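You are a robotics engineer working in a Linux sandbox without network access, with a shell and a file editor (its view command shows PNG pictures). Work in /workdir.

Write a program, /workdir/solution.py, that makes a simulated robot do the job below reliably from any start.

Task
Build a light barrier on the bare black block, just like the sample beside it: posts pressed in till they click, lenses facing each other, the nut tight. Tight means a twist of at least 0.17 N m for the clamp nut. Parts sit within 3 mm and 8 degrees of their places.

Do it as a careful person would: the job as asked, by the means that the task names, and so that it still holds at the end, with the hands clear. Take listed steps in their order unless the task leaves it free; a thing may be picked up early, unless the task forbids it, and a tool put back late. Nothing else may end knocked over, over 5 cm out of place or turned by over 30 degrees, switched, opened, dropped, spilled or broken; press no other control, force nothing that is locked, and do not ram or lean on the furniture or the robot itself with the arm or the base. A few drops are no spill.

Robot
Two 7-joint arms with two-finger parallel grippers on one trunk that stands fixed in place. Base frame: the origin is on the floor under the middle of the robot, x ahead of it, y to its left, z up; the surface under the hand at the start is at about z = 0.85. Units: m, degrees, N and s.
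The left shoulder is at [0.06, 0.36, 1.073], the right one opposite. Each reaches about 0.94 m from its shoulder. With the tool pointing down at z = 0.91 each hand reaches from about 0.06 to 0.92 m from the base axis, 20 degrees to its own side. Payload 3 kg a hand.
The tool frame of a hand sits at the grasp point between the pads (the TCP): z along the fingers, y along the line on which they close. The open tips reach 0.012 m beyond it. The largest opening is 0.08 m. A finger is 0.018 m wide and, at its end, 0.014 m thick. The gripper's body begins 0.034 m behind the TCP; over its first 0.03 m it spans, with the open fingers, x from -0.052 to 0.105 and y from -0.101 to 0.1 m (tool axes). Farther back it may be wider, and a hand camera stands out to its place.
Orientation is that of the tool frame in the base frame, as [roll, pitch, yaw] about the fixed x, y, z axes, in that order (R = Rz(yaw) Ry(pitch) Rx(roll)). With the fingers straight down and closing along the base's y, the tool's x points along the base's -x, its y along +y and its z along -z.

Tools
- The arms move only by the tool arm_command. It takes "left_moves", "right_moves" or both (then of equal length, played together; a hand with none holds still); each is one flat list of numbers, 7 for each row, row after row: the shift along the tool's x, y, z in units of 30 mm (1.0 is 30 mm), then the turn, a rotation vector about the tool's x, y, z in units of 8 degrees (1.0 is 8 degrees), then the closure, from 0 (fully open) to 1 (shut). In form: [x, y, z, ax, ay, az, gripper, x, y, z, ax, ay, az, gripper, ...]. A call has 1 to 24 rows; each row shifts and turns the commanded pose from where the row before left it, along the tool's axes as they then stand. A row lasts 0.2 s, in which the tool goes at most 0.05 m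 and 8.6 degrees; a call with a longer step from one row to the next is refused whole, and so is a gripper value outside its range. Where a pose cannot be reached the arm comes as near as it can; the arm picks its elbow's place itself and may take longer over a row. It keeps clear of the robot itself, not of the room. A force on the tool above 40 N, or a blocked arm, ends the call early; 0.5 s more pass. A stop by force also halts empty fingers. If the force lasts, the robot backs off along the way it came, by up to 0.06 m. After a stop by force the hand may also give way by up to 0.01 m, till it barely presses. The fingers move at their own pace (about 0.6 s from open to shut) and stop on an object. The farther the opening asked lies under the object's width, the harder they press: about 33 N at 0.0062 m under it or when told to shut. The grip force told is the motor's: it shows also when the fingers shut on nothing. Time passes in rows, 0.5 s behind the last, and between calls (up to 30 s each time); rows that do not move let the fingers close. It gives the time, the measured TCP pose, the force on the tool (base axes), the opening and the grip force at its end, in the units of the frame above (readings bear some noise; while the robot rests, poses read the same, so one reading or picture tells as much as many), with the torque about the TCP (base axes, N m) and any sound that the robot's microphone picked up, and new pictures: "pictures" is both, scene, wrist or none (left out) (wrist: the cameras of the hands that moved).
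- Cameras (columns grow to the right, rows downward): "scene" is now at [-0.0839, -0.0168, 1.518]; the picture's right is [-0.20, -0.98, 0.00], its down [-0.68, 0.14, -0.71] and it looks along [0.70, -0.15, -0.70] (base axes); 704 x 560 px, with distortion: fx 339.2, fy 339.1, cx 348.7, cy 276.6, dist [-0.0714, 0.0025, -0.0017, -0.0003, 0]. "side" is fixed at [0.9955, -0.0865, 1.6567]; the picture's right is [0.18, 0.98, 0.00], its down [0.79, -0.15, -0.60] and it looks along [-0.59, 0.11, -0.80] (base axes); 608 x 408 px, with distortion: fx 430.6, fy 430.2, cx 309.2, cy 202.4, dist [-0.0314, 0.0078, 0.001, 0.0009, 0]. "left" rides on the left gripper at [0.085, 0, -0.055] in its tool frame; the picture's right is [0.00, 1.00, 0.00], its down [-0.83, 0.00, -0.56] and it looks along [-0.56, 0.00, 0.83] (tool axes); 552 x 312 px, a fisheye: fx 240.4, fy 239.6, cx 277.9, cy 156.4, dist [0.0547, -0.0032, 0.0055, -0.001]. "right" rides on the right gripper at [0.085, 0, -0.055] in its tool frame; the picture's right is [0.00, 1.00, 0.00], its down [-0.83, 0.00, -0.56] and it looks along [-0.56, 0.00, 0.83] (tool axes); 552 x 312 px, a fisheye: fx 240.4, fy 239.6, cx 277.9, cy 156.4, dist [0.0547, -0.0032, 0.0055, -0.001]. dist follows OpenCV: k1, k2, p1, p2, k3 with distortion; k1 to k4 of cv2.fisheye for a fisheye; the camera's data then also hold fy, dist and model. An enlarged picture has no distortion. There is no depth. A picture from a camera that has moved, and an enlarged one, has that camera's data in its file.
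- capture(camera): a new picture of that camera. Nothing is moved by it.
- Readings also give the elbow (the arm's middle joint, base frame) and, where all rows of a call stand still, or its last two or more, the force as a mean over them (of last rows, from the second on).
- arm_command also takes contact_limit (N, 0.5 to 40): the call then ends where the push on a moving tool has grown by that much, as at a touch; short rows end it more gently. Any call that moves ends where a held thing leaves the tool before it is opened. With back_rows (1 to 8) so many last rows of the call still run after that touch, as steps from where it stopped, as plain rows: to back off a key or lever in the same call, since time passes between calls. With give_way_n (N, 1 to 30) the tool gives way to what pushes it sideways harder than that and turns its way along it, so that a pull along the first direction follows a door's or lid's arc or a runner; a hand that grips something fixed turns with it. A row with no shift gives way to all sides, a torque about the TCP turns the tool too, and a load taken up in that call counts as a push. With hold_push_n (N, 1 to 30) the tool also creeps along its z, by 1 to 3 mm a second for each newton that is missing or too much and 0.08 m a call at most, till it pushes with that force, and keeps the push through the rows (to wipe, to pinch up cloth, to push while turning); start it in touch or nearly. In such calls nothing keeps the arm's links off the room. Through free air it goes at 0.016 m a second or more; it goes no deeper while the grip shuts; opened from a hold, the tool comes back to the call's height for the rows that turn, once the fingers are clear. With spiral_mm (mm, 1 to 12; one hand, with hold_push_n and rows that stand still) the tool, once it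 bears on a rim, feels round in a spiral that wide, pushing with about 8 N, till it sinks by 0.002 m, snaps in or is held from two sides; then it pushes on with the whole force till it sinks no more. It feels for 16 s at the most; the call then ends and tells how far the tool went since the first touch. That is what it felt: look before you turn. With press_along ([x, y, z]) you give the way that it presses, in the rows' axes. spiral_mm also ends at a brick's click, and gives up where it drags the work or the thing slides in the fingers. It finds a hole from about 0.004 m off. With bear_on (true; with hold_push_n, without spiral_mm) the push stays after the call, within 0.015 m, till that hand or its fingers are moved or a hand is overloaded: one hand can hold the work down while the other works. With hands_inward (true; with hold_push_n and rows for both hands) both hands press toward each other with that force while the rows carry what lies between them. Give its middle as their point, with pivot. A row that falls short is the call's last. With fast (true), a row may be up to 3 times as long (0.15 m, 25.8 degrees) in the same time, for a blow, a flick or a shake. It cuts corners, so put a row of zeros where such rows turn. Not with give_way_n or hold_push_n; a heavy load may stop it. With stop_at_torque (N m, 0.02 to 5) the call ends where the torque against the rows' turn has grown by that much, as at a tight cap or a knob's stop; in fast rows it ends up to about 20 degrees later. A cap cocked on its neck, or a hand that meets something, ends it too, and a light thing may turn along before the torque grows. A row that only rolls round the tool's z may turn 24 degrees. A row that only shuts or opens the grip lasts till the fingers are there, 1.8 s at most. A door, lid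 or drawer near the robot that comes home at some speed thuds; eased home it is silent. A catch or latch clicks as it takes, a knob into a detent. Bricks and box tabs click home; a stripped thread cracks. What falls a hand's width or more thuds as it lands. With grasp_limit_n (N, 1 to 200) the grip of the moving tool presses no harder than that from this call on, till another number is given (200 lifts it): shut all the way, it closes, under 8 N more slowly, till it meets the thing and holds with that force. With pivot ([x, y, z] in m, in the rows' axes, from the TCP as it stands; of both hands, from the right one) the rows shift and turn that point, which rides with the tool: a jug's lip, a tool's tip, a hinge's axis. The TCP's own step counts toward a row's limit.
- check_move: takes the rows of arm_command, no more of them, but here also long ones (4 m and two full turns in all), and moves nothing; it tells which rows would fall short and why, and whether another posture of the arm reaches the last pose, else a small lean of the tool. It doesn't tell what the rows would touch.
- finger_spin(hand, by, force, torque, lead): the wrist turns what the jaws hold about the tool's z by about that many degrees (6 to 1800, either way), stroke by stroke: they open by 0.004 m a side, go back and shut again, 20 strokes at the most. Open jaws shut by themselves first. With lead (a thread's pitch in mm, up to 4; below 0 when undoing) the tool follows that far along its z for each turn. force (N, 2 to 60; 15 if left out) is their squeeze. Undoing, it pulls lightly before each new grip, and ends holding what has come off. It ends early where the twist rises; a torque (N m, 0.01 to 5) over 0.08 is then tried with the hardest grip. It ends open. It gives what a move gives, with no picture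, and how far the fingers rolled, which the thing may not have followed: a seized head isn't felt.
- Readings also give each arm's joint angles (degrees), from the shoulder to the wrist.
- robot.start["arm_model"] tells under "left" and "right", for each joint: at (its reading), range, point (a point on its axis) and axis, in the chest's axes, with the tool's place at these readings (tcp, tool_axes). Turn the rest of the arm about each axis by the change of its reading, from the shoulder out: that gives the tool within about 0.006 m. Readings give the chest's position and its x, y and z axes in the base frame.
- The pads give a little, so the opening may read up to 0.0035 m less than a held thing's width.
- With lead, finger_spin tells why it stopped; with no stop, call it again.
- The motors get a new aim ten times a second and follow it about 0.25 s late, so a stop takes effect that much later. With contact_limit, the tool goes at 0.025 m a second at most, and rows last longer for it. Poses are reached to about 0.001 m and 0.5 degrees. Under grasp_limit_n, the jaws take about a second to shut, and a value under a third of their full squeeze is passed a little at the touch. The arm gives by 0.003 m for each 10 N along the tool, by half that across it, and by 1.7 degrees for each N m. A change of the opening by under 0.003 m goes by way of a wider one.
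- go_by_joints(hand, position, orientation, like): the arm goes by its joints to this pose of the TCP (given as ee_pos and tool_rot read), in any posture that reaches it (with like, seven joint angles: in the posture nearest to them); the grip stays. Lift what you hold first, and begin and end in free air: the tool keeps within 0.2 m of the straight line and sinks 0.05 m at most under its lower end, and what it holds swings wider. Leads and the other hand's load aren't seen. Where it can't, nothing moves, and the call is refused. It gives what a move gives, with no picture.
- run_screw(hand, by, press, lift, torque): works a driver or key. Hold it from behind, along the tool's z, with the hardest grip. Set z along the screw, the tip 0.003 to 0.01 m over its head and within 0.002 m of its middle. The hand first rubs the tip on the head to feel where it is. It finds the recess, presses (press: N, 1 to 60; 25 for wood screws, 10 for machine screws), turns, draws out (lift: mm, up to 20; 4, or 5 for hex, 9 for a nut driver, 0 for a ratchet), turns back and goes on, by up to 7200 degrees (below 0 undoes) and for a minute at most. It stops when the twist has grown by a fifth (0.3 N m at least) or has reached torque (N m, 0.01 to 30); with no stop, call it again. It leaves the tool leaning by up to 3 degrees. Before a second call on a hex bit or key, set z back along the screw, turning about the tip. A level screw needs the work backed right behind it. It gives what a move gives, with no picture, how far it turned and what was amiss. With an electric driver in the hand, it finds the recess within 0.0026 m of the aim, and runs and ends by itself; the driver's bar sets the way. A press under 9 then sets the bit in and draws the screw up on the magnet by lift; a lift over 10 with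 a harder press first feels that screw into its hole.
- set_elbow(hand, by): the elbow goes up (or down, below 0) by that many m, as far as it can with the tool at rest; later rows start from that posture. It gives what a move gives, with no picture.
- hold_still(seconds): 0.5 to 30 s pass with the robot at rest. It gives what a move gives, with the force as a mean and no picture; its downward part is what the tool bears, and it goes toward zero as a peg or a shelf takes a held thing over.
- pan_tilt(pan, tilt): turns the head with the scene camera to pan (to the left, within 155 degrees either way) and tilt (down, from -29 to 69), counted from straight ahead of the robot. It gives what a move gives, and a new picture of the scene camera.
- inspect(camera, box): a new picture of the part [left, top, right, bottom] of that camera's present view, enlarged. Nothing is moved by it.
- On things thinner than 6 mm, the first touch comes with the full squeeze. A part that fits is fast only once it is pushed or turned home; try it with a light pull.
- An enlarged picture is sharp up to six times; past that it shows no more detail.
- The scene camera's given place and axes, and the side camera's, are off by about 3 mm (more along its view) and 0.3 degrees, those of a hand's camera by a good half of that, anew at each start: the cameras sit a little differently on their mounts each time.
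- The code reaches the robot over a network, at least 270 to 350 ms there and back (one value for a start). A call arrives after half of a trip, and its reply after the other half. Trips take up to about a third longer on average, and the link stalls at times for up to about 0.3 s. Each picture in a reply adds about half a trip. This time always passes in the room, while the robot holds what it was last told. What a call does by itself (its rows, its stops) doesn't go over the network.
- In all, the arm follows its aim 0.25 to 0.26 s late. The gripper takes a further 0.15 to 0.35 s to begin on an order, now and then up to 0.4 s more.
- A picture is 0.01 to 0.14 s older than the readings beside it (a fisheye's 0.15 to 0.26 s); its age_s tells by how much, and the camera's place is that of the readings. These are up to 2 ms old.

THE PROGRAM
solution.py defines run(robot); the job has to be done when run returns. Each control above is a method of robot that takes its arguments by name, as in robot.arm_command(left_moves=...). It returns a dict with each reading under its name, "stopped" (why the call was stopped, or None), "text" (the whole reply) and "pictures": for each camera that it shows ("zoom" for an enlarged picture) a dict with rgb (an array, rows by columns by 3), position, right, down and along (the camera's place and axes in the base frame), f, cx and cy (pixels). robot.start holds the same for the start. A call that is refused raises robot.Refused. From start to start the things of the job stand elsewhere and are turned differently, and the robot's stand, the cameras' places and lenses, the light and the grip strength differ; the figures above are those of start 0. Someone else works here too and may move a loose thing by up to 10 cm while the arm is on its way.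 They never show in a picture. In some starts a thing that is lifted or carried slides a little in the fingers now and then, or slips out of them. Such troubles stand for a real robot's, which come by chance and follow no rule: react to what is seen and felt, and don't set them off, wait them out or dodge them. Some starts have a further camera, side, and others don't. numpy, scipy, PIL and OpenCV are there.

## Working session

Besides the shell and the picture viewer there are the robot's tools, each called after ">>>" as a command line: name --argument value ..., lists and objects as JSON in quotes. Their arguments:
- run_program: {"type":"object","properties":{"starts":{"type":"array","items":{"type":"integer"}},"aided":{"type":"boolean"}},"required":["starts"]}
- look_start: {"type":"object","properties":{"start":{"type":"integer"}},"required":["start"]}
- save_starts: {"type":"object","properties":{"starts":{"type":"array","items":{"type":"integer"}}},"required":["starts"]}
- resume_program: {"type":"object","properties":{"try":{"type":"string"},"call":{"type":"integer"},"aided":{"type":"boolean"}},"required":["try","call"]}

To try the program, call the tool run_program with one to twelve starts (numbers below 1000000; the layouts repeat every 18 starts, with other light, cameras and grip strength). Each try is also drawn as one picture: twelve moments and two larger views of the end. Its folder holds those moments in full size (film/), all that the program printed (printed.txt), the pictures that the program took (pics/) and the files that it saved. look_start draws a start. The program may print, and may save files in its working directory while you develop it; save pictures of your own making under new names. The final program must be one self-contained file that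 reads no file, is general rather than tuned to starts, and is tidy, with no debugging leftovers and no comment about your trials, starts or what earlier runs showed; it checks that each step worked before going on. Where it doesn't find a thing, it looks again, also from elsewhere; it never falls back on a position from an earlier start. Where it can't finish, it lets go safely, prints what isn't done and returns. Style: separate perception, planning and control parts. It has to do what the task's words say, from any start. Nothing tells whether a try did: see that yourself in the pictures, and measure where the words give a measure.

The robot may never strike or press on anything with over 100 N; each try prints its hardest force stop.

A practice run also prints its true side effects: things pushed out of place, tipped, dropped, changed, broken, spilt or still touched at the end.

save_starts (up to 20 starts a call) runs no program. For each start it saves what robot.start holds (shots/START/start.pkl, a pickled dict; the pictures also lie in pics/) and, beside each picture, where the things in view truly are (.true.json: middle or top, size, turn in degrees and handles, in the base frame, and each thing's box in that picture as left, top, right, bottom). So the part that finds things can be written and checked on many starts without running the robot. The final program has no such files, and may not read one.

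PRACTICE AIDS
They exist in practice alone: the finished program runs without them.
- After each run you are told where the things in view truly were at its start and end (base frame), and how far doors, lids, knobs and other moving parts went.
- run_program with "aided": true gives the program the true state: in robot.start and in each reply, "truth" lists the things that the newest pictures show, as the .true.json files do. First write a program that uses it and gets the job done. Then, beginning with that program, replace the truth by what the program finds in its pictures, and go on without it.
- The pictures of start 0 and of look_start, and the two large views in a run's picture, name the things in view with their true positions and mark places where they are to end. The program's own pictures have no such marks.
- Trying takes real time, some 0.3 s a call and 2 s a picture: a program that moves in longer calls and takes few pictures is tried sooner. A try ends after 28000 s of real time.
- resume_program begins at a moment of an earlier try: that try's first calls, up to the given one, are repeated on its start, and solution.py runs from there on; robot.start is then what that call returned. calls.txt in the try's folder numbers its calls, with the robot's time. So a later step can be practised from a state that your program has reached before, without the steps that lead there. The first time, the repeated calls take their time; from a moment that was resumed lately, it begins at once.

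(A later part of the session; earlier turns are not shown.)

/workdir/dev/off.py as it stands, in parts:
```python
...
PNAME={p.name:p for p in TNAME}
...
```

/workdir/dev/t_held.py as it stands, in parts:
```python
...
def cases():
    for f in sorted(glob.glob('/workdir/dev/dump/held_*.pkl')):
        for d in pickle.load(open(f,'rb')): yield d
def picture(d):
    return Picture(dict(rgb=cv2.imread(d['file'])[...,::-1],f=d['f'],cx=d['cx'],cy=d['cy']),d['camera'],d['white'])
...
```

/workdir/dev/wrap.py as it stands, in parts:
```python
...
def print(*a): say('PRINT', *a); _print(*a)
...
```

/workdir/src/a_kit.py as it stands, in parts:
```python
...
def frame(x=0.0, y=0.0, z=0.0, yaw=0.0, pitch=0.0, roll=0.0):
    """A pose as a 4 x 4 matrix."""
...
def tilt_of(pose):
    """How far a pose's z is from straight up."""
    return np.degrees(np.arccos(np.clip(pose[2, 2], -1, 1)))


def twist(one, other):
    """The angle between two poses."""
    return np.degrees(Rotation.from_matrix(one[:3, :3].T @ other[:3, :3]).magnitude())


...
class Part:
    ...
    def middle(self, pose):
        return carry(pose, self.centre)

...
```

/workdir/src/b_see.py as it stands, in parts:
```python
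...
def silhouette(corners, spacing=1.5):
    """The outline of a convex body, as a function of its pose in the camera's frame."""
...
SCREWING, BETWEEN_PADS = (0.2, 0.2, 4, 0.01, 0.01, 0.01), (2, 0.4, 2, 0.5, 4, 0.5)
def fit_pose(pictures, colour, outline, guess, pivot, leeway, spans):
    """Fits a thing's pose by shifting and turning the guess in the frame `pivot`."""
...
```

View /workdir/pics/a.png

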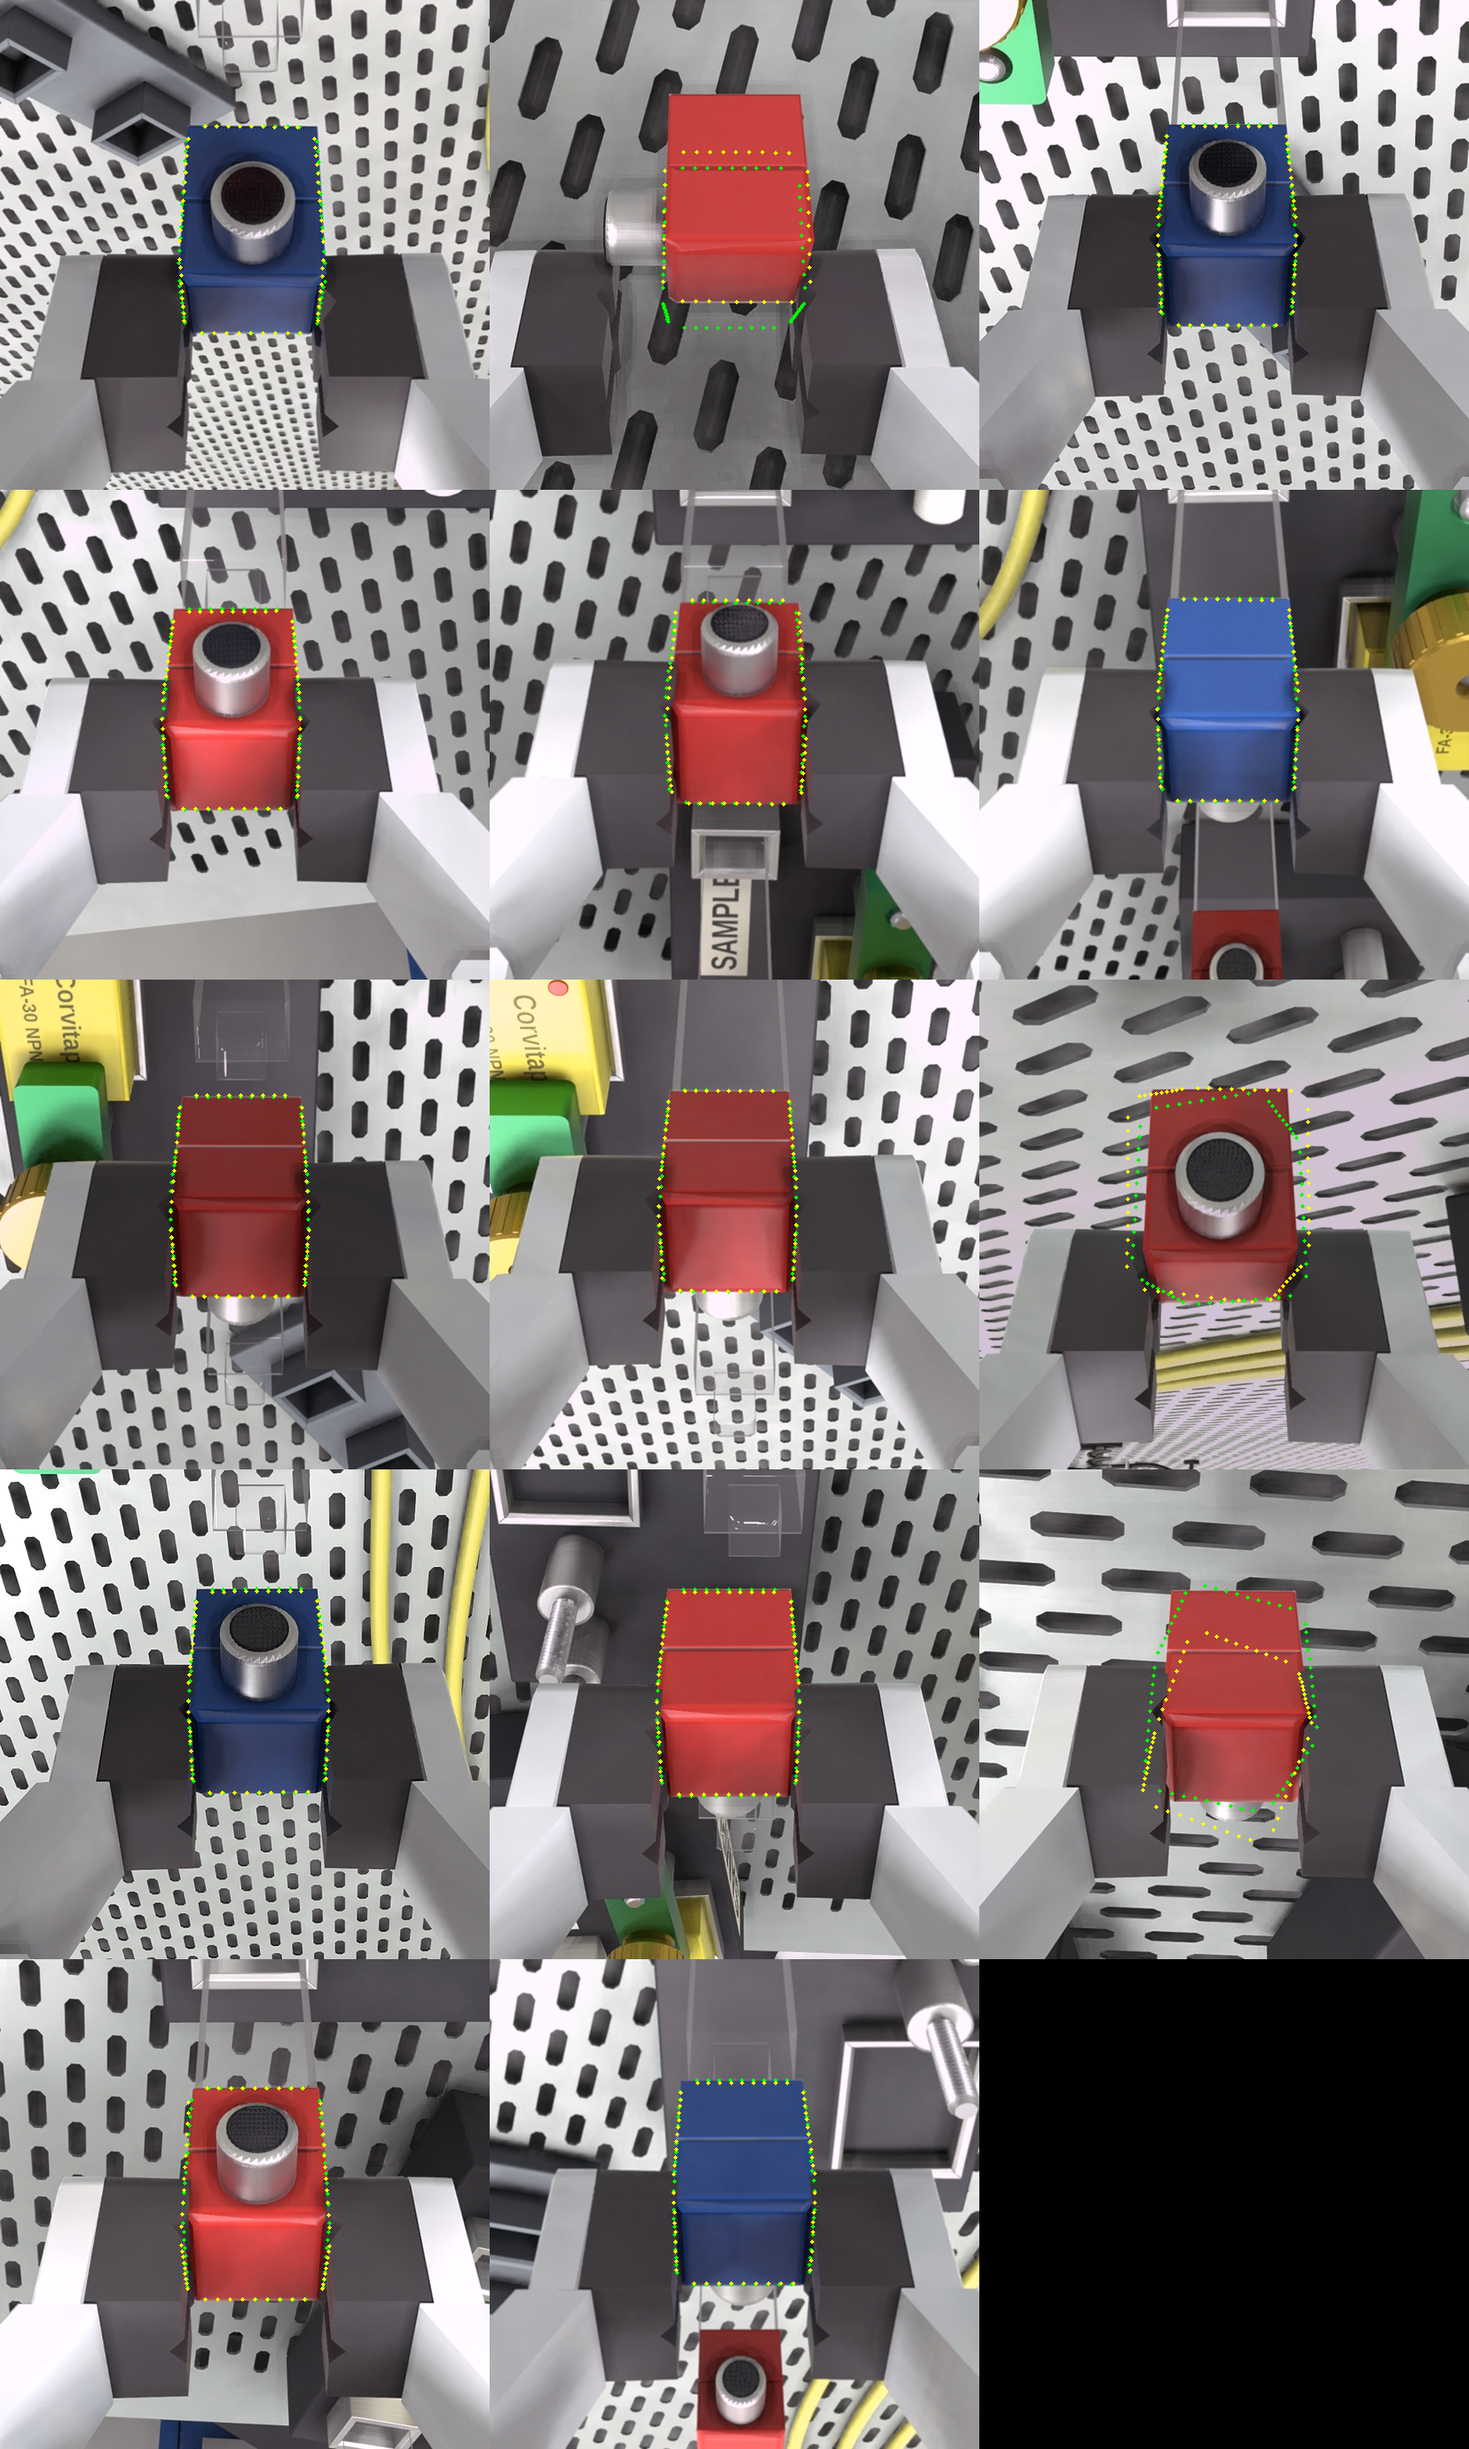

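```bash
cd /workdir/dev; cat > t_held2.py <<'E'
from t_held import *
for d in cases():
    part=PNAME[d['part']]
    if not d['truth']: continue
    p=picture(d); o=silhouette(part.coloured); tool=d['tool']
    fits=[fit_pose([p],part.colour,o,tool@frame(pitch=s)@inv(tool)@d['guess'],tool,BETWEEN_PADS,(5,3,1.5,0.7)) for s in (0,-15,15,-30,30)]
    t=min(d['truth'],key=lambda t:norm(np.array(t['centre'])*1e3-part.middle(d['guess'])))
    b=max(fits[1:],key=lambda f:f.share)
    if b.share>fits[0].share or abs(t['tilt']-tilt_of(d['guess']))>2.5 or twist(fits[0].pose,d['guess'])>2:
        print(d['run'],d['call'],part.colour,f"true {t['tilt']} guess {tilt_of(d['guess']):.0f} | fit0 {fits[0].share:.2f} {tilt_of(fits[0].pose):.0f} | best {b.share:.2f} {tilt_of(b.pose):.0f}")
E
python3 t_held2.py | sort -s -k3,3
```

```text
024_start12 313 blue true 0 guess 0 | fit0 0.73 0 | best 0.83 11
024_start12 315 blue true 11 guess 0 | fit0 0.85 1 | best 0.83 8
024_start12 322 blue true 11 guess 0 | fit0 0.78 1 | best 0.82 8
024_start5 467 blue true 0 guess 0 | fit0 0.75 0 | best 0.78 10
024_start5 469 blue true 0 guess 0 | fit0 0.78 0 | best 0.80 10
024_start5 476 blue true 0 guess 0 | fit0 0.73 0 | best 0.82 10
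030_start121 321 blue true 0 guess 0 | fit0 0.72 0 | best 0.78 10
030_start121 327 blue true 1 guess 1 | fit0 0.67 1 | best 0.77 9
030_start135 342 blue true 0 guess 0 | fit0 0.88 0 | best 0.92 12
030_start135 365 blue true 2 guess 0 | fit0 0.67 0 | best 0.70 13
030_start177 320 blue true 3 guess 0 | fit0 0.68 3 | best 0.70 10
030_start177 322 blue true 1 guess 0 | fit0 0.63 0 | best 0.68 25
030_start25 341 blue true 0 guess 0 | fit0 0.83 0 | best 0.88 12
030_start25 366 blue true 0 guess 0 | fit0 0.77 0 | best 0.85 10
030_start25 368 blue true 10 guess 0 | fit0 0.80 2 | best 0.82 13
030_start25 395 blue true 0 guess 0 | fit0 0.77 0 | best 0.80 10
030_start25 397 blue true 0 guess 0 | fit0 0.78 0 | best 0.82 10
030_start25 400 blue true 0 guess 0 | fit0 0.82 0 | best 0.83 10
032_start0 326 blue true 1 guess 0 | fit0 0.72 1 | best 0.77 9
032_start16 321 blue true 1 guess 0 | fit0 0.75 1 | best 0.77 13
032_start16 323 blue true 1 guess 0 | fit0 0.75 1 | best 0.78 10
032_start28 312 blue true 0 guess 0 | fit0 0.82 1 | best 0.85 13
032_start28 320 blue true 0 guess 0 | fit0 0.83 0 | best 0.88 10
032_start6 368 blue true 89 guess 90 | fit0 0.90 89 | best 0.92 77
032_start6 412 blue true 0 guess 0 | fit0 0.78 0 | best 0.80 10
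032_start6 414 blue true 0 guess 0 | fit0 0.78 0 | best 0.80 10
034_start3 158 blue true 1 guess 0 | fit0 0.72 1 | best 0.75 9
034_start3 160 blue true 0 guess 0 | fit0 0.70 0 | best 0.82 10
034_start3 164 blue true 9 guess 0 | fit0 0.72 2 | best 0.77 37
030_start135 142 brass true 0 guess 0 | fit0 0.69 0 | best 0.80 30
032_start6 148 brass true 0 guess 0 | fit0 0.73 0 | best 0.83 25
032_start6 150 brass true 64 guess 90 | fit0 0.88 90 | best 0.83 102
024_start12 75 green true 8 guess 0 | fit0 0.81 4 | best 0.83 5
024_start12 77 green true 4 guess 0 | fit0 0.88 1 | best 0.88 1
024_start12 82 green true 0 guess 1 | fit0 0.90 0 | best 0.98 1
024_start8 85 green true 0 guess 0 | fit0 0.82 0 | best 0.84 0
024_start8 94 green true 1 guess 0 | fit0 0.80 0 | best 0.82 0
032_start6 123 green true 2 guess 0 | fit0 0.90 2 | best 0.96 2
032_start6 125 green true 0 guess 0 | fit0 0.94 0 | best 0.98 1
032_start6 127 green true 0 guess 1 | fit0 0.91 0 | best 0.96 1
024_start5 367 red true 1 guess 1 | fit0 0.85 1 | best 0.87 12
024_start5 390 red true 59 guess 18 | fit0 0.30 18 | best 0.64 2
024_start5 408 red true 25 guess 25 | fit0 0.93 25 | best 0.95 10
024_start8 387 red true 1 guess 0 | fit0 0.77 0 | best 0.85 10
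024_start8 394 red true 9 guess 1 | fit0 0.78 1 | best 0.80 12
030_start121 274 red true 0 guess 0 | fit0 0.75 0 | best 0.77 13
030_start121 276 red true 0 guess 0 | fit0 0.57 0 | best 0.73 13
030_start121 283 red true 12 guess 1 | fit0 0.75 0 | best 0.68 11
030_start121 287 red true 13 guess 0 | fit0 0.78 0 | best 0.75 11
030_start121 289 red true 13 guess 0 | fit0 0.78 0 | best 0.73 12
030_start121 295 red true 12 guess 1 | fit0 0.83 1 | best 0.82 12
030_start135 291 red true 0 guess 0 | fit0 0.85 0 | best 0.93 12
030_start135 293 red true 12 guess 0 | fit0 0.87 0 | best 0.88 10
030_start135 300 red true 12 guess 0 | fit0 0.83 0 | best 0.92 10
030_start135 313 red true 2 guess 1 | fit0 0.97 1 | best 0.98 12
030_start177 286 red true 0 guess 0 | fit0 0.85 0 | best 0.90 10
030_start25 281 red true 3 guess 0 | fit0 0.20 1 | best 0.35 31
030_start25 312 red true 1 guess 0 | fit0 0.88 0 | best 0.90 13
032_start0 293 red true 0 guess 0 | fit0 0.87 0 | best 0.88 10
032_start16 290 red true 0 guess 0 | fit0 0.80 0 | best 0.83 10
032_start16 292 red true 0 guess 0 | fit0 0.80 0 | best 0.82 10
032_start28 273 red true 1 guess 0 | fit0 0.67 1 | best 0.73 9
032_start28 275 red true 0 guess 0 | fit0 0.67 0 | best 0.70 9
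032_start28 280 red true 1 guess 1 | fit0 0.70 0 | best 0.75 9
034_start11 154 red true 0 guess 0 | fit0 0.70 0 | best 0.78 9
034_start11 156 red true 10 guess 0 | fit0 0.78 2 | best 0.65 11
034_start11 164 red true 9 guess 1 | fit0 0.77 3 | best 0.73 12
034_start11 168 red true 6 guess 0 | fit0 0.73 1 | best 0.73 11
034_start11 170 red true 6 guess 0 | fit0 0.73 1 | best 0.73 11
034_start11 177 red true 6 guess 0 | fit0 0.75 1 | best 0.73 11
034_start11 181 red true 6 guess 0 | fit0 0.77 0 | best 0.75 11
034_start11 183 red true 6 guess 0 | fit0 0.73 0 | best 0.75 11
034_start11 186 red true 6 guess 0 | fit0 0.73 1 | best 0.75 11
034_start11 190 red true 6 guess 0 | fit0 0.75 1 | best 0.75 11
034_start11 192 red true 6 guess 0 | fit0 0.77 1 | best 0.73 11
034_start11 196 red true 6 guess 0 | fit0 0.73 1 | best 0.72 11
034_start11 199 red true 6 guess 0 | fit0 0.73 1 | best 0.75 11
034_start15 120 red true 1 guess 0 | fit0 0.22 0 | best 0.30 30
034_start15 142 red true 0 guess 0 | fit0 0.73 1 | best 0.75 9
034_start15 146 red true 1 guess 0 | fit0 0.75 1 | best 0.78 9
034_start15 179 red true 1 guess 0 | fit0 0.67 1 | best 0.72 13
034_start15 188 red true 1 guess 0 | fit0 0.67 1 | best 0.75 12
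034_start3 111 red true 0 guess 0 | fit0 0.78 1 | best 0.82 13
024_start12 52 yellow true 0 guess 1 | fit0 0.75 2 | best 0.67 3
024_start5 48 yellow true 0 guess 1 | fit0 0.66 2 | best 0.66 1
024_start8 62 yellow true 0 guess 0 | fit0 0.75 0 | best 0.76 8
024_start8 66 yellow true 0 guess 0 | fit0 0.72 2 | best 0.67 9
030_start121 63 yellow true 0 guess 0 | fit0 0.79 0 | best 0.83 8
030_start121 65 yellow true 0 guess 0 | fit0 0.72 0 | best 0.76 8
030_start135 66 yellow true 0 guess 0 | fit0 0.75 1 | best 0.83 2
030_start135 68 yellow true 0 guess 0 | fit0 0.76 1 | best 0.85 2
030_start177 73 yellow true 0 guess 0 | fit0 0.65 1 | best 0.71 9
030_start25 69 yellow true 0 guess 0 | fit0 0.73 0 | best 0.78 8
032_start0 81 yellow true 0 guess 0 | fit0 0.90 1 | best 0.91 2
032_start16 79 yellow true 0 guess 0 | fit0 0.79 3 | best 0.74 10
032_start16 81 yellow true 3 guess 0 | fit0 0.81 1 | best 0.73 10
032_start6 104 yellow true 1 guess 1 | fit0 0.82 3 | best 0.49 11
```

```bash
cd /workdir && ls && cat mk.sh && wc -l src/* && cp -r src old/src_035 && cat src/e_job.py
```

```text
dev
mk.sh
old
pics
runs
shots
solution.py
src
start0
#!/bin/sh
# ./mk.sh = final; ./mk.sh dev ['{POST: 1}'] = with logging [and drops by opening the fingers]
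cd /workdir; cat src/a_kit.py src/b_see.py src/c_plan.py src/d_control.py src/e_job.py > solution.py
[ "$1" = dev ] && cat dev/wrap.py >> solution.py
[ -n "$2" ] && echo "SIMWANTED = $2" >> solution.py
python3 -m py_compile solution.py && wc -l solution.py; rm -rf __pycache__
   249 src/a_kit.py
   713 src/b_see.py
   681 src/c_plan.py
   154 src/d_control.py
   643 src/e_job.py
  2440 total


# ======================================================================================
# The job
# ======================================================================================

ATTEMPTS = 10
TORQUES = 3 * [0.28] + 2 * [0.25] + 5 * [0.22]    # N m: well above what is asked, and less if the pads slip


class Scout:
    """Moves the cameras about, and keeps the world up to date with what they see."""

    def __init__(self, robot, hands):
        self.robot, self.hands = robot, hands
        self.world = World()
        self.scene = Camera(robot, 'scene')
        self.fixed_cameras = [self.scene] + [Camera(robot, name) for name in robot.start['pictures'] if name == 'side']
        self.calibrated = []
        self.busy = None

    def park(self):
        for hand in self.hands.values():
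            if apart(hand.aim, parking_pose(hand.side)) > 10:
                hand.travel(parking_pose(hand.side), self.world.obstacles())
        self.busy = None

    def call(self, side):
        """Returns a hand, with its arm in an easy posture and the other arm out of the way."""
        hand = self.hands[side]
        if side != self.busy or hand.cramped:
            self.park()
            hand.unfold()
            self.busy = side
        return hand

    def side_costs(self):
        """What it costs to use each hand: changing hands takes time."""
        return {side: int(side != self.busy) for side in self.calibrated or self.hands}

    def hand_for(self, point):
        costs = self.side_costs()
        return self.call(min(costs, key=lambda side: costs[side] + max(norm(point - SHOULDERS[side]) - 700, 0) / 30))

    def look(self, hand, point, radius, but=None):
        """A picture from where the hand is. The part at the pose `but` does not count as being in the way."""
        picture = hand.look(point, radius)
        picture.hidden = picture.cover(hand.bodies() + self.world.opaque_parts(but), 3)
        return picture

    def look_from(self, hand, tool, point, radius, but=None):
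        hand.travel(tool, self.world.obstacles())
        if hand.opening < OPEN and not hand.load:
            hand.release(OPEN)
        return self.look(hand, point, radius, but)

    def view(self, hand, point, heading, height, radius):
        """A picture of a point from above, looking as nearly along `heading` as the arm can."""
        return self.look_from(hand, plan_look(hand.side, point, heading, height, self.world.obstacles()), point, radius)

    def fresh_view(self, point, earlier, height, radius, but=None):
        """A picture of a point from another side than the `earlier` ones."""
        hand = self.hand_for(point)
        tool = plan_fresh_look(hand.side, hand.aim, point, height, self.world.obstacles(), earlier[-3:])
        return self.look_from(hand, tool, point, radius, but)

    def sight(self, picture, part, near, reach, ruled_out=NOWHERE):
        world = self.world
        return find_part(picture, part, near, reach, (world.block, world.sample), world.rivals(part), ruled_out)

    # ---- The whole table ----

    def clear_view(self):
        self.park()
        self.scene.full_view = self.robot.pan_tilt(pan=0, tilt=49)['pictures']['scene']

    def overviews(self):
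        """Pictures of the table, each from a new place or of a new piece of it."""
        self.clear_view()
        for camera in self.fixed_cameras:
            for area in [WORK_AREA] + quarters(WORK_AREA):
                yield camera.overview(area)
        pictures = []
        for area in 3 * quarters(WORK_AREA if self.world.block is None else around(self.world.block[:3, 3], 260)):
            of_this_area = pictures[len(pictures) % 4::4]
            pictures.append(self.fresh_view(np.append(np.mean(area, 1), TABLE), of_this_area, 220, 220))
            yield pictures[-1]

    def find_base(self, name, search, taken):
        """The pose at which the overviews show a base best, away from the controller and the `taken` poses."""
        avoid = [*self.world.controller(), *(pose[:3, 3] for pose in taken)]
        finds = []
        for picture in self.overviews():
            finds.append(search(picture, WORK_AREA, avoid))
            pose, score = max(finds, key=lambda find: find[1])
            if score > 0.5 and len(finds) > len(quarters(WORK_AREA)):
                return pose
        raise Trouble(f'the {name} is nowhere to be seen')

    def survey(self, parts, ruled_out=NOWHERE):
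        """Looks over the table till these coloured parts are all found."""
        world = self.world
        ruled_out = np.concatenate([ruled_out, world.controller()])
        for picture in self.overviews():
            for part in parts:
                if part not in world.loose:
                    sighting = self.sight(picture, part, world.block[:3, 3], KIT_REACH, ruled_out)
                    world.loose.update({part: sighting.pose} if sighting else {})
            missing = [part.name for part in parts if part not in world.loose]
            if not missing:
                return
        raise Trouble(f'the {missing[0]} is nowhere to be seen')

    def get_bearings(self):
        """Finds the controller, the sample and the block, and calibrates the cameras on the block."""
        world = self.world
        overview = next(self.overviews())
        world.clutter = find_controller(overview)
        world.sample = self.find_base('sample', search_sample, [])
        false_leads = []
        for _ in range(3):
            world.block = self.find_base('block', search_block, [world.sample, *false_leads])
            from_afar = fit_block([overview], world.block).pose
            self.calibrated = [side for side in ('right', 'left') if self.calibrate(self.call(side))]
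            if self.calibrated:
                if apart(from_afar, world.block) < 25:
                    self.scene.shift += (world.block - from_afar)[:3, 3]
                return
            false_leads.append(from_afar)
        raise Trouble('the block does not show clearly')

    def take_stock(self):
        """Finds the rest of the kit, the cables and the bare table."""
        world = self.world
        world.holder = self.find_base('post holder', search_holder, [world.sample, world.block])
        self.survey(COLOURED_PARTS)
        overview = next(self.overviews())
        known = world.opaque_parts() + [carry(pose, corners_of(body)) for pose, body, *_ in world.bases()]
        world.clutter = np.concatenate([find_controller(overview), find_cables(overview, known)])
        world.bare_table = find_bare_table(overview, [carry(pose, part.hull) for part, pose in world.loose.items()])

    # ---- The block, the sample and the holder ----

    def block_views(self, hand, reach):
        """Yields (picture, fit) for views from several sides in which the block shows clearly."""
        world = self.world
        for wind, height in ((-85, 95), (5, 75), (95, 115), (45, 100), (-45, 120), (-125, 85)):
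            middle = carry(world.block, (0, 0, 35))
            try:
                picture = self.view(hand, middle, heading_at(hand.side, middle, wind), height + reach - 40, reach + 50)
            except NoView:
                continue
            fit = locate_block(picture, around(middle, reach), [world.sample[:3, 3]], world.mounted)
            if fit.share > 0.58 and fit.matched > 35:
                world.block = fit.pose
                yield picture, fit

    def calibrate(self, hand):
        """Finds how the hand's camera sits, from three views of the block at rest. Returns whether that worked."""
        world = self.world
        for least_share in (0.75, 0.7, 0.55, 0.4):
            before = world.block
            views = list(itertools.islice(self.block_views(hand, 40), 3))
            if len(views) == 3 and all(apart(fit.pose, before) < 15 for _, fit in views):
                pictures = [picture for picture, _ in views]
                mount = fit_camera_mount(pictures, [fit.pose for _, fit in views])
                if mount.share > least_share:
                    hand.camera.correction = hand.camera.correction @ mount.pose
                    for picture in pictures:
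                        picture.camera = picture.camera @ mount.pose
                    world.block = fit_block(pictures, world.block).pose
                    return True
            elif not self.follow_block(hand):
                break
        return False

    def follow_block(self, hand):
        """Searches for the block round its last place. Returns whether it is there."""
        return next(self.block_views(hand, 120), None) is not None

    def examine_block(self, hand):
        """Measures the block from where the hand is, or searches for it if it is not where it was."""
        world = self.world
        middle = carry(world.block, (0, 0, 35))
        sight = (hand.pose @ CAMERA_MOUNT)[:3, 3] - middle
        if sight[2] < 0.45 * norm(sight):   # too flat a view to go by
            return
        fit = fit_block([self.look(hand, middle, 80)], world.block, (3, 2, 1.2, 0.7))
        if fit.share < 0.35:
            if not self.follow_block(hand):
                raise Trouble('the block is not where it was')
        elif fit.matched >= 25:
            world.block = fit.pose

    def examine_sample(self):
        """Reads from the sample what is to be built."""
        world = self.world
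        middle = carry(world.sample, (0, 0, 70))
        for turn in (90, 40, 140, 0, 180):
            picture = self.view(self.hand_for(middle), middle, yaw_of(world.sample) + turn, 90, 100)
            picture.hidden[:] = 0
            reading = read_sample(picture, search_sample(picture, around(middle, 30))[0])
            if reading:
                world.sample, world.design = reading
                return
        raise Trouble('the sample does not show clearly')

    def examine_holder(self):
        """Measures the holder. If it is not where it should be, it is searched for."""
        world = self.world
        expected, false_leads = world.holder, []
        while not self.measure_holder(expected):
            if len(false_leads) == 3:
                world.holder = expected
                raise Trouble('the post holder does not show clearly')
            world.holder = self.find_base('post holder', search_holder, [world.sample, world.block, *false_leads])
            false_leads.append(world.holder)

    def measure_holder(self, expected):
        """Looks at the holder from up to three sides. Returns whether it has shown clearly."""
        world = self.world
        middle, pictures = carry(world.holder, (0, 0, 10)), []
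        with contextlib.suppress(NoView):
            for _ in range(3):
                pictures.append(self.fresh_view(middle, pictures, 110, 80))
                rough, score = search_holder(pictures[-1], around(middle, 30))
                fit = fit_holder(pictures[-1], nearest(expected, (rough, rough @ frame(yaw=180))))
                if score > 0.45 and fit.share > 0.35:
                    world.holder = fit.pose
                    return True
        return False

    # ---- The loose parts ----

    def sources_of(self, part):
        """The exact poses at which such a part can be had."""
        world = self.world
        if part is not POST:
            return [self.examine_part(part)]
        if POST in world.loose:
            return [self.examine_post()]
        self.examine_holder()
        return [world.holder @ seat for seat in world.stocked]

    def examine_part(self, part):
        """The exact pose of a coloured part. If it is not where it should be, it is searched for."""
        world = self.world
        ruled_out = NOWHERE
        for _ in range(4):
            if part not in world.loose:
                self.survey([part], ruled_out)
            if self.measure_part(part):
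                return world.loose[part]
            ruled_out = np.vstack([ruled_out, part.middle(world.loose.pop(part))])
        raise Trouble(f'the {part.name} does not show clearly')

    def measure_part(self, part):
        """Looks at a coloured part from several sides. Returns whether it has become clear how it lies."""
        world = self.world
        pictures, sightings, misses = [], [], 0
        while len(pictures) < 8 and misses < 2:
            middle = part.middle(world.loose[part])
            height, radius = (75, 60) if sightings else (115, 100)
            pictures.append(self.fresh_view(middle, pictures, height, radius, world.loose[part]))
            sighting = self.sight(pictures[-1], part, middle, radius)
            misses = 0 if sighting else misses + 1
            if sighting:
                sightings = sightings[-2:] + [sighting]
                fit = locate_part(sightings, part) if len(sightings) > 1 else None
                agreed = fit is not None and fit.share > 0.8 - 0.045 * len(pictures)
                pose = orient_part([seen.picture for seen in sightings], part, fit.pose) if agreed else None
                world.loose[part] = pose if pose is not None else fit.pose if agreed else sighting.pose
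                self.note_neighbours(pictures[-1], part, middle)
                if pose is not None:
                    return True
        return False

    def note_neighbours(self, picture, part, near):
        """Brings the poses of the other coloured parts in a picture up to date."""
        world = self.world
        picture = copy.copy(picture)
        picture.hidden = np.zeros_like(picture.hidden)
        for other in [other for other in world.loose if other not in (part, POST)]:
            sighting = self.sight(picture, other, near, 130)
            fit = sighting and fit_part([picture], other, sighting.pose)
            if fit and fit.share > (0.45 if apart(fit.pose, world.loose[other]) > 10 else 0.7):
                world.loose[other] = fit.pose

    def examine_post(self):
        """Finds a post that is out of the holder, first where it should be and then round about."""
        world = self.world
        for place in search_places(world, np.append(POST.middle(world.loose[POST])[:2], TABLE + 25)):
            with contextlib.suppress(NoView):
                pose, score = self.seek_post(place, 110, 100, 100)
                for _ in range(3):
                    if score < POST_MAY_SHOW:
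                        break
                    place = POST.middle(pose)
< truncated lines 322-342 >
        """The pose of a part that the hand is about to take, if it has not been moved."""
        world = self.world
        if part not in world.loose:
            fit = fit_holder(self.look(hand, carry(world.holder, (0, 0, 10)), 60), world.holder)
            if fit.share < 0.25 or fit.share > 0.6 and apart(fit.pose, world.holder) > 4:
                raise Trouble('the post holder is not where it was')
            if fit.share > 0.6:
                source, world.holder = fit.pose @ inv(world.holder) @ source, fit.pose
        elif part is not POST:
            fit = fit_part([hand.look(part.middle(source), 45)], part, source)
            if fit.share < 0.35 or apart(fit.pose, source) > 4:
                raise Trouble(f'the {part.name} is not where it was')
            source = world.loose[part] = fit.pose
        return source

    def examine_load(self, hand):
        """Notes it if a coloured part has slid or swung in the fingers."""
        part, held = hand.load
        if part is not POST:
            believed = hand.pose @ held
            picture = hand.look(part.middle(believed), 0.5 * norm(np.ptp(part.hull, axis=0)) + 12)
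            fit = fit_held(picture, part, hand.pose, believed)
            if fit.share > 0.5 and (norm(part.middle(fit.pose) - part.middle(believed)) > 1.1
                                    or twist(fit.pose, believed) > 2):
                hand.load = part, inv(hand.pose) @ fit.pose

    def height_above(self, hand, part, seat):
        """How far above a seat on the block a coloured part stands, or infinite if it does not show there."""
        pose = self.world.block @ seat
        picture = self.look(hand, part.middle(pose), 45, pose)
        fit = fit_part([picture], part, pose, SCREWING)
        return fit.values[2] if fit.share > 0.4 else np.inf


class Builder:
    """Takes the parts to the block, one after the other."""

    def __init__(self, robot):
        self.ear = Ear()
        self.hands = {side: Hand(robot, side, self.ear) for side in SHOULDERS}
        self.scout = Scout(robot, self.hands)
        self.world = self.scout.world
        self.setbacks = (Trouble, robot.Refused)
        self.tight = False

    def build(self):
        scout = self.scout
        for step in (scout.get_bearings, scout.examine_sample, scout.take_stock, scout.examine_holder):
            self.persist(step)
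        for part, seat in self.world.design:
            self.persist(self.mount, part, seat)
            if part is NUT:
                self.persist(self.run_nut_down)
        self.persist(self.tighten_nut)

    def persist(self, step, *arguments):
        for attempts_left in reversed(range(ATTEMPTS)):
            try:
                self.free_hands()
                return step(*arguments)
            except self.setbacks as trouble:
                if not attempts_left:
                    raise
                print(f'Trying again: {trouble}.')

    def free_hands(self):
        """Lays down what a hand still holds, and notes where a part has fallen."""
        for hand in self.hands.values():
            if hand.load:
                spot = plan_put_down(hand.side, hand.aim, hand.load, hand.width, self.world)
                self.set_down(hand, hand.load[0].resting(hand.pose @ hand.load[1]) if spot is None else spot)
            if hand.lost:
                part, pose = hand.lost
                self.world.loose[part], hand.lost = part.resting(pose), None
            if hand.opening == 0:
                hand.release()

    def finish(self):
        """Lets go of everything, takes the hands away and returns what is not done."""
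        for step in (self.free_hands, self.free_hands, *[self.scout.clear_view] * 2):
            with contextlib.suppress(*self.setbacks):
                step()
        missing = [part.name for part, seat in self.world.design
                   if not any(seat is done for _, done in self.world.mounted)]
        return ([f'mounting the {", ".join(missing)}'] * bool(missing) + ['tightening the nut'] * (not self.tight)
                + ['pressing in a post that has come loose'] * (self.ear.popped is not None))

    # ---- Taking a part to its seat ----

    def mount(self, part, seat):
        world, scout = self.world, self.scout
        rest = raised(seat, THREAD_LENGTH * (part is NUT))
        for _ in range(8):
            if self.ear.popped is not None:
                self.secure_post()
            sources = scout.sources_of(part)
            if part is not POST and sits_in(part, inv(world.block) @ sources[0], rest, 1.5):
                break
            transfer = plan_step(part, sources, world.block @ rest, world, scout.side_costs())
            hand = scout.call(transfer.side)
            if transfer.dragged:
                self.drag(hand, part, transfer)
                continue
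            self.pick(hand, part, transfer)
            if not transfer.final:
                self.lift(hand)
                self.set_down(hand, transfer.target)
                continue
            self.insert(hand, part, transfer)
            if part in HEADS or tilt_of(transfer.target) > 1:   # only a look from several sides tells how it sits
                continue
            if part is POST or abs(scout.height_above(hand, part, inv(world.block) @ transfer.target)) < 2.5:
                break
        else:
            raise Trouble(f'the {part.name} cannot be held in a way that suits its seat')
        world.loose.pop(part, None)
        world.mounted.append((part, seat))

    def pick(self, hand, part, transfer):
        world, grasp, source = self.world, transfer.grasp, transfer.source
        tool, place = source @ grasp.in_part, transfer.target @ grasp.in_part
        world.mishaps.append(tool)      # till the part is in the fingers
        hand.opening = min(grasp.width + FINGER_ROOM, OPEN)
        tips = headroom(tool, hand_boxes(hand.opening)[:4])
        hand.travel(backed_off(tool, carry(source, part.hull)[:, 2].max() - TABLE + 15 - tips), world.obstacles())
        if not hand.can_reach([tool, raised(tool, 50), raised(place, 50), place]):
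            world.mishaps.append(place)
            self.scout.park()
            raise Trouble(f'the {hand.side} arm cannot take the {part.name} that way')
        source = self.scout.recheck(hand, part, source)
        if not hand.feel_to(backed_off(source @ grasp.in_part, max(6 - tips, 2))):
            raise Trouble(f'the fingers met something on their way to the {part.name}')
        source = self.scout.recheck(hand, part, source)
        hand.settle(source @ grasp.in_part, 0.5)
        hand.shut()
        least = grasp.width if grasp.square else np.ptp(part.corners, axis=0).min()
        if not least - 3 < hand.width < grasp.width + 2:
            raise Trouble(f'the fingers did not close on the {part.name}')
        x, _, z = carry(inv(hand.pose), (source @ grasp.in_part)[:3, 3])
        hand.load = part, frame(x, 0, z) @ inv(grasp.in_part)
        world.take(part, source)
        world.mishaps.pop()

    def drag(self, hand, part, transfer):
        """Draws a part along under the shut fingertips."""
        tool = transfer.source @ transfer.grasp.in_part
        self.world.mishaps.append(tool)
        hand.opening = 0
        hand.travel(backed_off(tool, 25), self.world.obstacles())
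        if not hand.feel_to(backed_off(tool, 3)):
            raise Trouble(f'the fingers met something on their way to the {part.name}')
        hand.settle(backed_off(tool, 3), 0.8)
        hand.press(4)
        hand.press(4, shift=(transfer.target - transfer.source)[:3, 3])
        self.world.loose[part] = transfer.target
        hand.withdraw()

    def lift(self, hand):
        """Lifts the part in the hand clear. If it is caught, it stays where it is."""
        part, held = hand.load
        clear = raised(hand.aim, 25)
        if not (hand.feel_to(clear) or hand.feel_to(clear)):    # a first stop may only be a push that ends
            self.world.loose[part] = hand.pose @ held
            hand.release()
            raise Trouble(f'the {part.name} is caught')

    def set_down(self, hand, spot):
        part, held = hand.load
        hand.travel(raised(spot, 15) @ inv(held), self.world.obstacles())
        self.scout.examine_load(hand)
        if awkwardness(hand.side, spot @ inv(hand.load[1]), hand.width, self.world.obstacles(), 0) < np.inf:
            held = hand.load[1]
        hand.feel_to(raised(spot, -2) @ inv(held))
        self.world.loose[part] = part.resting(spot)
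        hand.release()
        hand.withdraw()

    def insert(self, hand, part, transfer):
        """Presses the part in the hand into its seat and lets go."""
        world = self.world
        seat, source = inv(world.block) @ transfer.target, inv(world.block) @ transfer.source
        planned = transfer.target @ transfer.grasp.in_part
        engaged = sits_in(part, source, seat, ENTRY[part] - 1)
        self.ear.snapped = False
        for spiral in (2, 2, 4, 6):
            if not engaged:
                self.lift(hand)
                self.approach(hand, part, seat, planned)
            if self.press_home(hand, part, seat, spiral):
                hand.release()
                if part is not POST:
                    world.loose[part] = world.block @ seat
                hand.withdraw()
                return
            if hand.hindered:
                break
            engaged = False
        world.mishaps.append(planned)
        self.lift(hand)
        raise Trouble(f'the {part.name} does not go into its seat')

    def approach(self, hand, part, seat, planned):
        """Brings the part in the hand to just above the place where it begins to engage."""
        world = self.world

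        def above(height):
            return raised(world.block @ seat, height) @ inv(hand.load[1])

        hand.travel(above(ENTRY[part] + 18), world.obstacles())
        self.scout.examine_block(hand)
        self.scout.examine_load(hand)
        if ((apart(above(0), planned) > 6 or twist(above(0), planned) > 4)
                and awkwardness(hand.side, above(0), hand.width - 2, world.obstacles(), 0) == np.inf):
            raise Trouble(f'the {part.name} has to be taken hold of anew')
        if apart(hand.aim, above(ENTRY[part] + 18)) > 10:
            hand.travel(above(ENTRY[part] + 18), world.obstacles())
        height = ENTRY[part] + 2.5
        if not hand.feel_to(above(height)):
            height += hand.pose[2, 3] - above(height)[2, 3] + 2.5
        if not (part is POST and self.ear.snapped):     # a post that has slid in the fingers may be home
            self.scout.examine_load(hand)
            hand.settle(above(height), 0.4)

    def press_home(self, hand, part, seat, spiral):
        """Presses the part in the hand down. Returns whether it is home; a post tells that by its click."""
        def height():
            return (inv(self.world.block @ seat) @ hand.pose @ hand.load[1])[2, 3]

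        if part is POST:
            if not self.ear.snapped:
                hand.press(6, spiral)
            if not self.ear.snapped and not hand.hindered and height() < ENTRY[POST]:
                hand.press(20)
            return self.ear.snapped
        if part in HEADS:   # to feel round with a head that is already on could lever its post out of the catch
            hand.press(10)
        if part not in HEADS or height() > 2:
            hand.press(6, spiral)
        self.scout.examine_load(hand)
        return abs(height()) < 2

    # ---- Working on mounted parts ----

    def reach(self, part, side, tool, opening):
        """Brings open fingers round a mounted part. Returns the hand and the pose that it has come to."""
        world = self.world
        hand = self.scout.call(side)
        hand.opening = opening
        hand.travel(raised(tool, 45), world.obstacles())
        in_block = carry(inv(world.block), tool[:3, 3])
        self.scout.examine_block(hand)
        tool = frame(*carry(world.block, in_block) - tool[:3, 3]) @ tool
        if apart(hand.aim, raised(tool, 45)) > 5 or not hand.feel_to(tool):
            raise Trouble(f'the fingers did not get round the {part.name}')
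        return hand, tool

    def secure_post(self):
        """Lifts the post that has popped out of its catch a little, and presses it in till it clicks again."""
        world, ear = self.world, self.ear
        seat = min(POST_SEATS, key=lambda seat: apart(world.block @ seat, ear.popped))
        if not any(seat is done for _, done in world.mounted):
            return
        hand, tool = self.reach(POST, *plan_post_grip(seat, world, self.scout.side_costs()), POST_WIDTH + FINGER_ROOM)
        hand.settle(tool, 0.4)
        hand.shut()
        if abs(hand.width - POST_WIDTH) < 3:
            hand.feel_to(raised(hand.aim, 5))
            for force in (6, 20):
                if not ear.snapped:
                    hand.press(force)
        hand.release()
        hand.withdraw()
        if ear.popped is not None:
            raise Trouble('a post does not click in again')

    def reach_nut(self, stroke):
        return self.reach(NUT, *plan_nut_grip(stroke, self.world, self.scout.side_costs()), NUT_WIDTH + 10)

    @staticmethod
    def grip_nut(hand, start, force):
        """Turns back to the beginning of a stroke and takes hold of the nut."""
        turned = (heading_of(start) - heading_of(hand.aim) + 30) % 360 - 30
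        if turned > 1:
            hand.roll(-turned, 24)
        hand.settle(start, 0.5)
        hand.shut(force)
        if abs(hand.width - NUT_WIDTH) > 3:
            raise Trouble('the fingers did not close on the nut')

    def run_nut_down(self):
        """Spins the nut down its thread with a light grip, till it meets the strap."""
        hand, start = self.reach_nut(240)
        for stroke in range(14):
            self.grip_nut(hand, start, 8)
            met = hand.twist_against(0.08, 240, 20)
            hand.release(10)
            if (met or stroke > 8) and abs(self.scout.height_above(hand, NUT, NUT_SEAT)) < 1:
                hand.withdraw()
                return
        raise Trouble('the nut does not go down')

    def tighten_nut(self):
        """Turns the nut with the hardest grip, till two grips have met the torque."""
        hand, start = self.reach_nut(36)
        met = 0
        for torque in TORQUES:
            self.grip_nut(hand, start, 200)
            met += hand.twist_against(torque, 36, 1.5)
            hand.release(10)
            if met == 2:
                self.tight = True
                hand.withdraw()
                return
        raise Trouble('the nut does not get tight')


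def run(robot):
    builder = Builder(robot)
    try:
        builder.build()
    except Exception as trouble:    # whatever it is, the hands have to let go
        print(f'Giving up: {trouble}.')
    undone = builder.finish()
    print(f'Not done: {"; ".join(undone)}.' if undone else 'The light barrier is built.')
```

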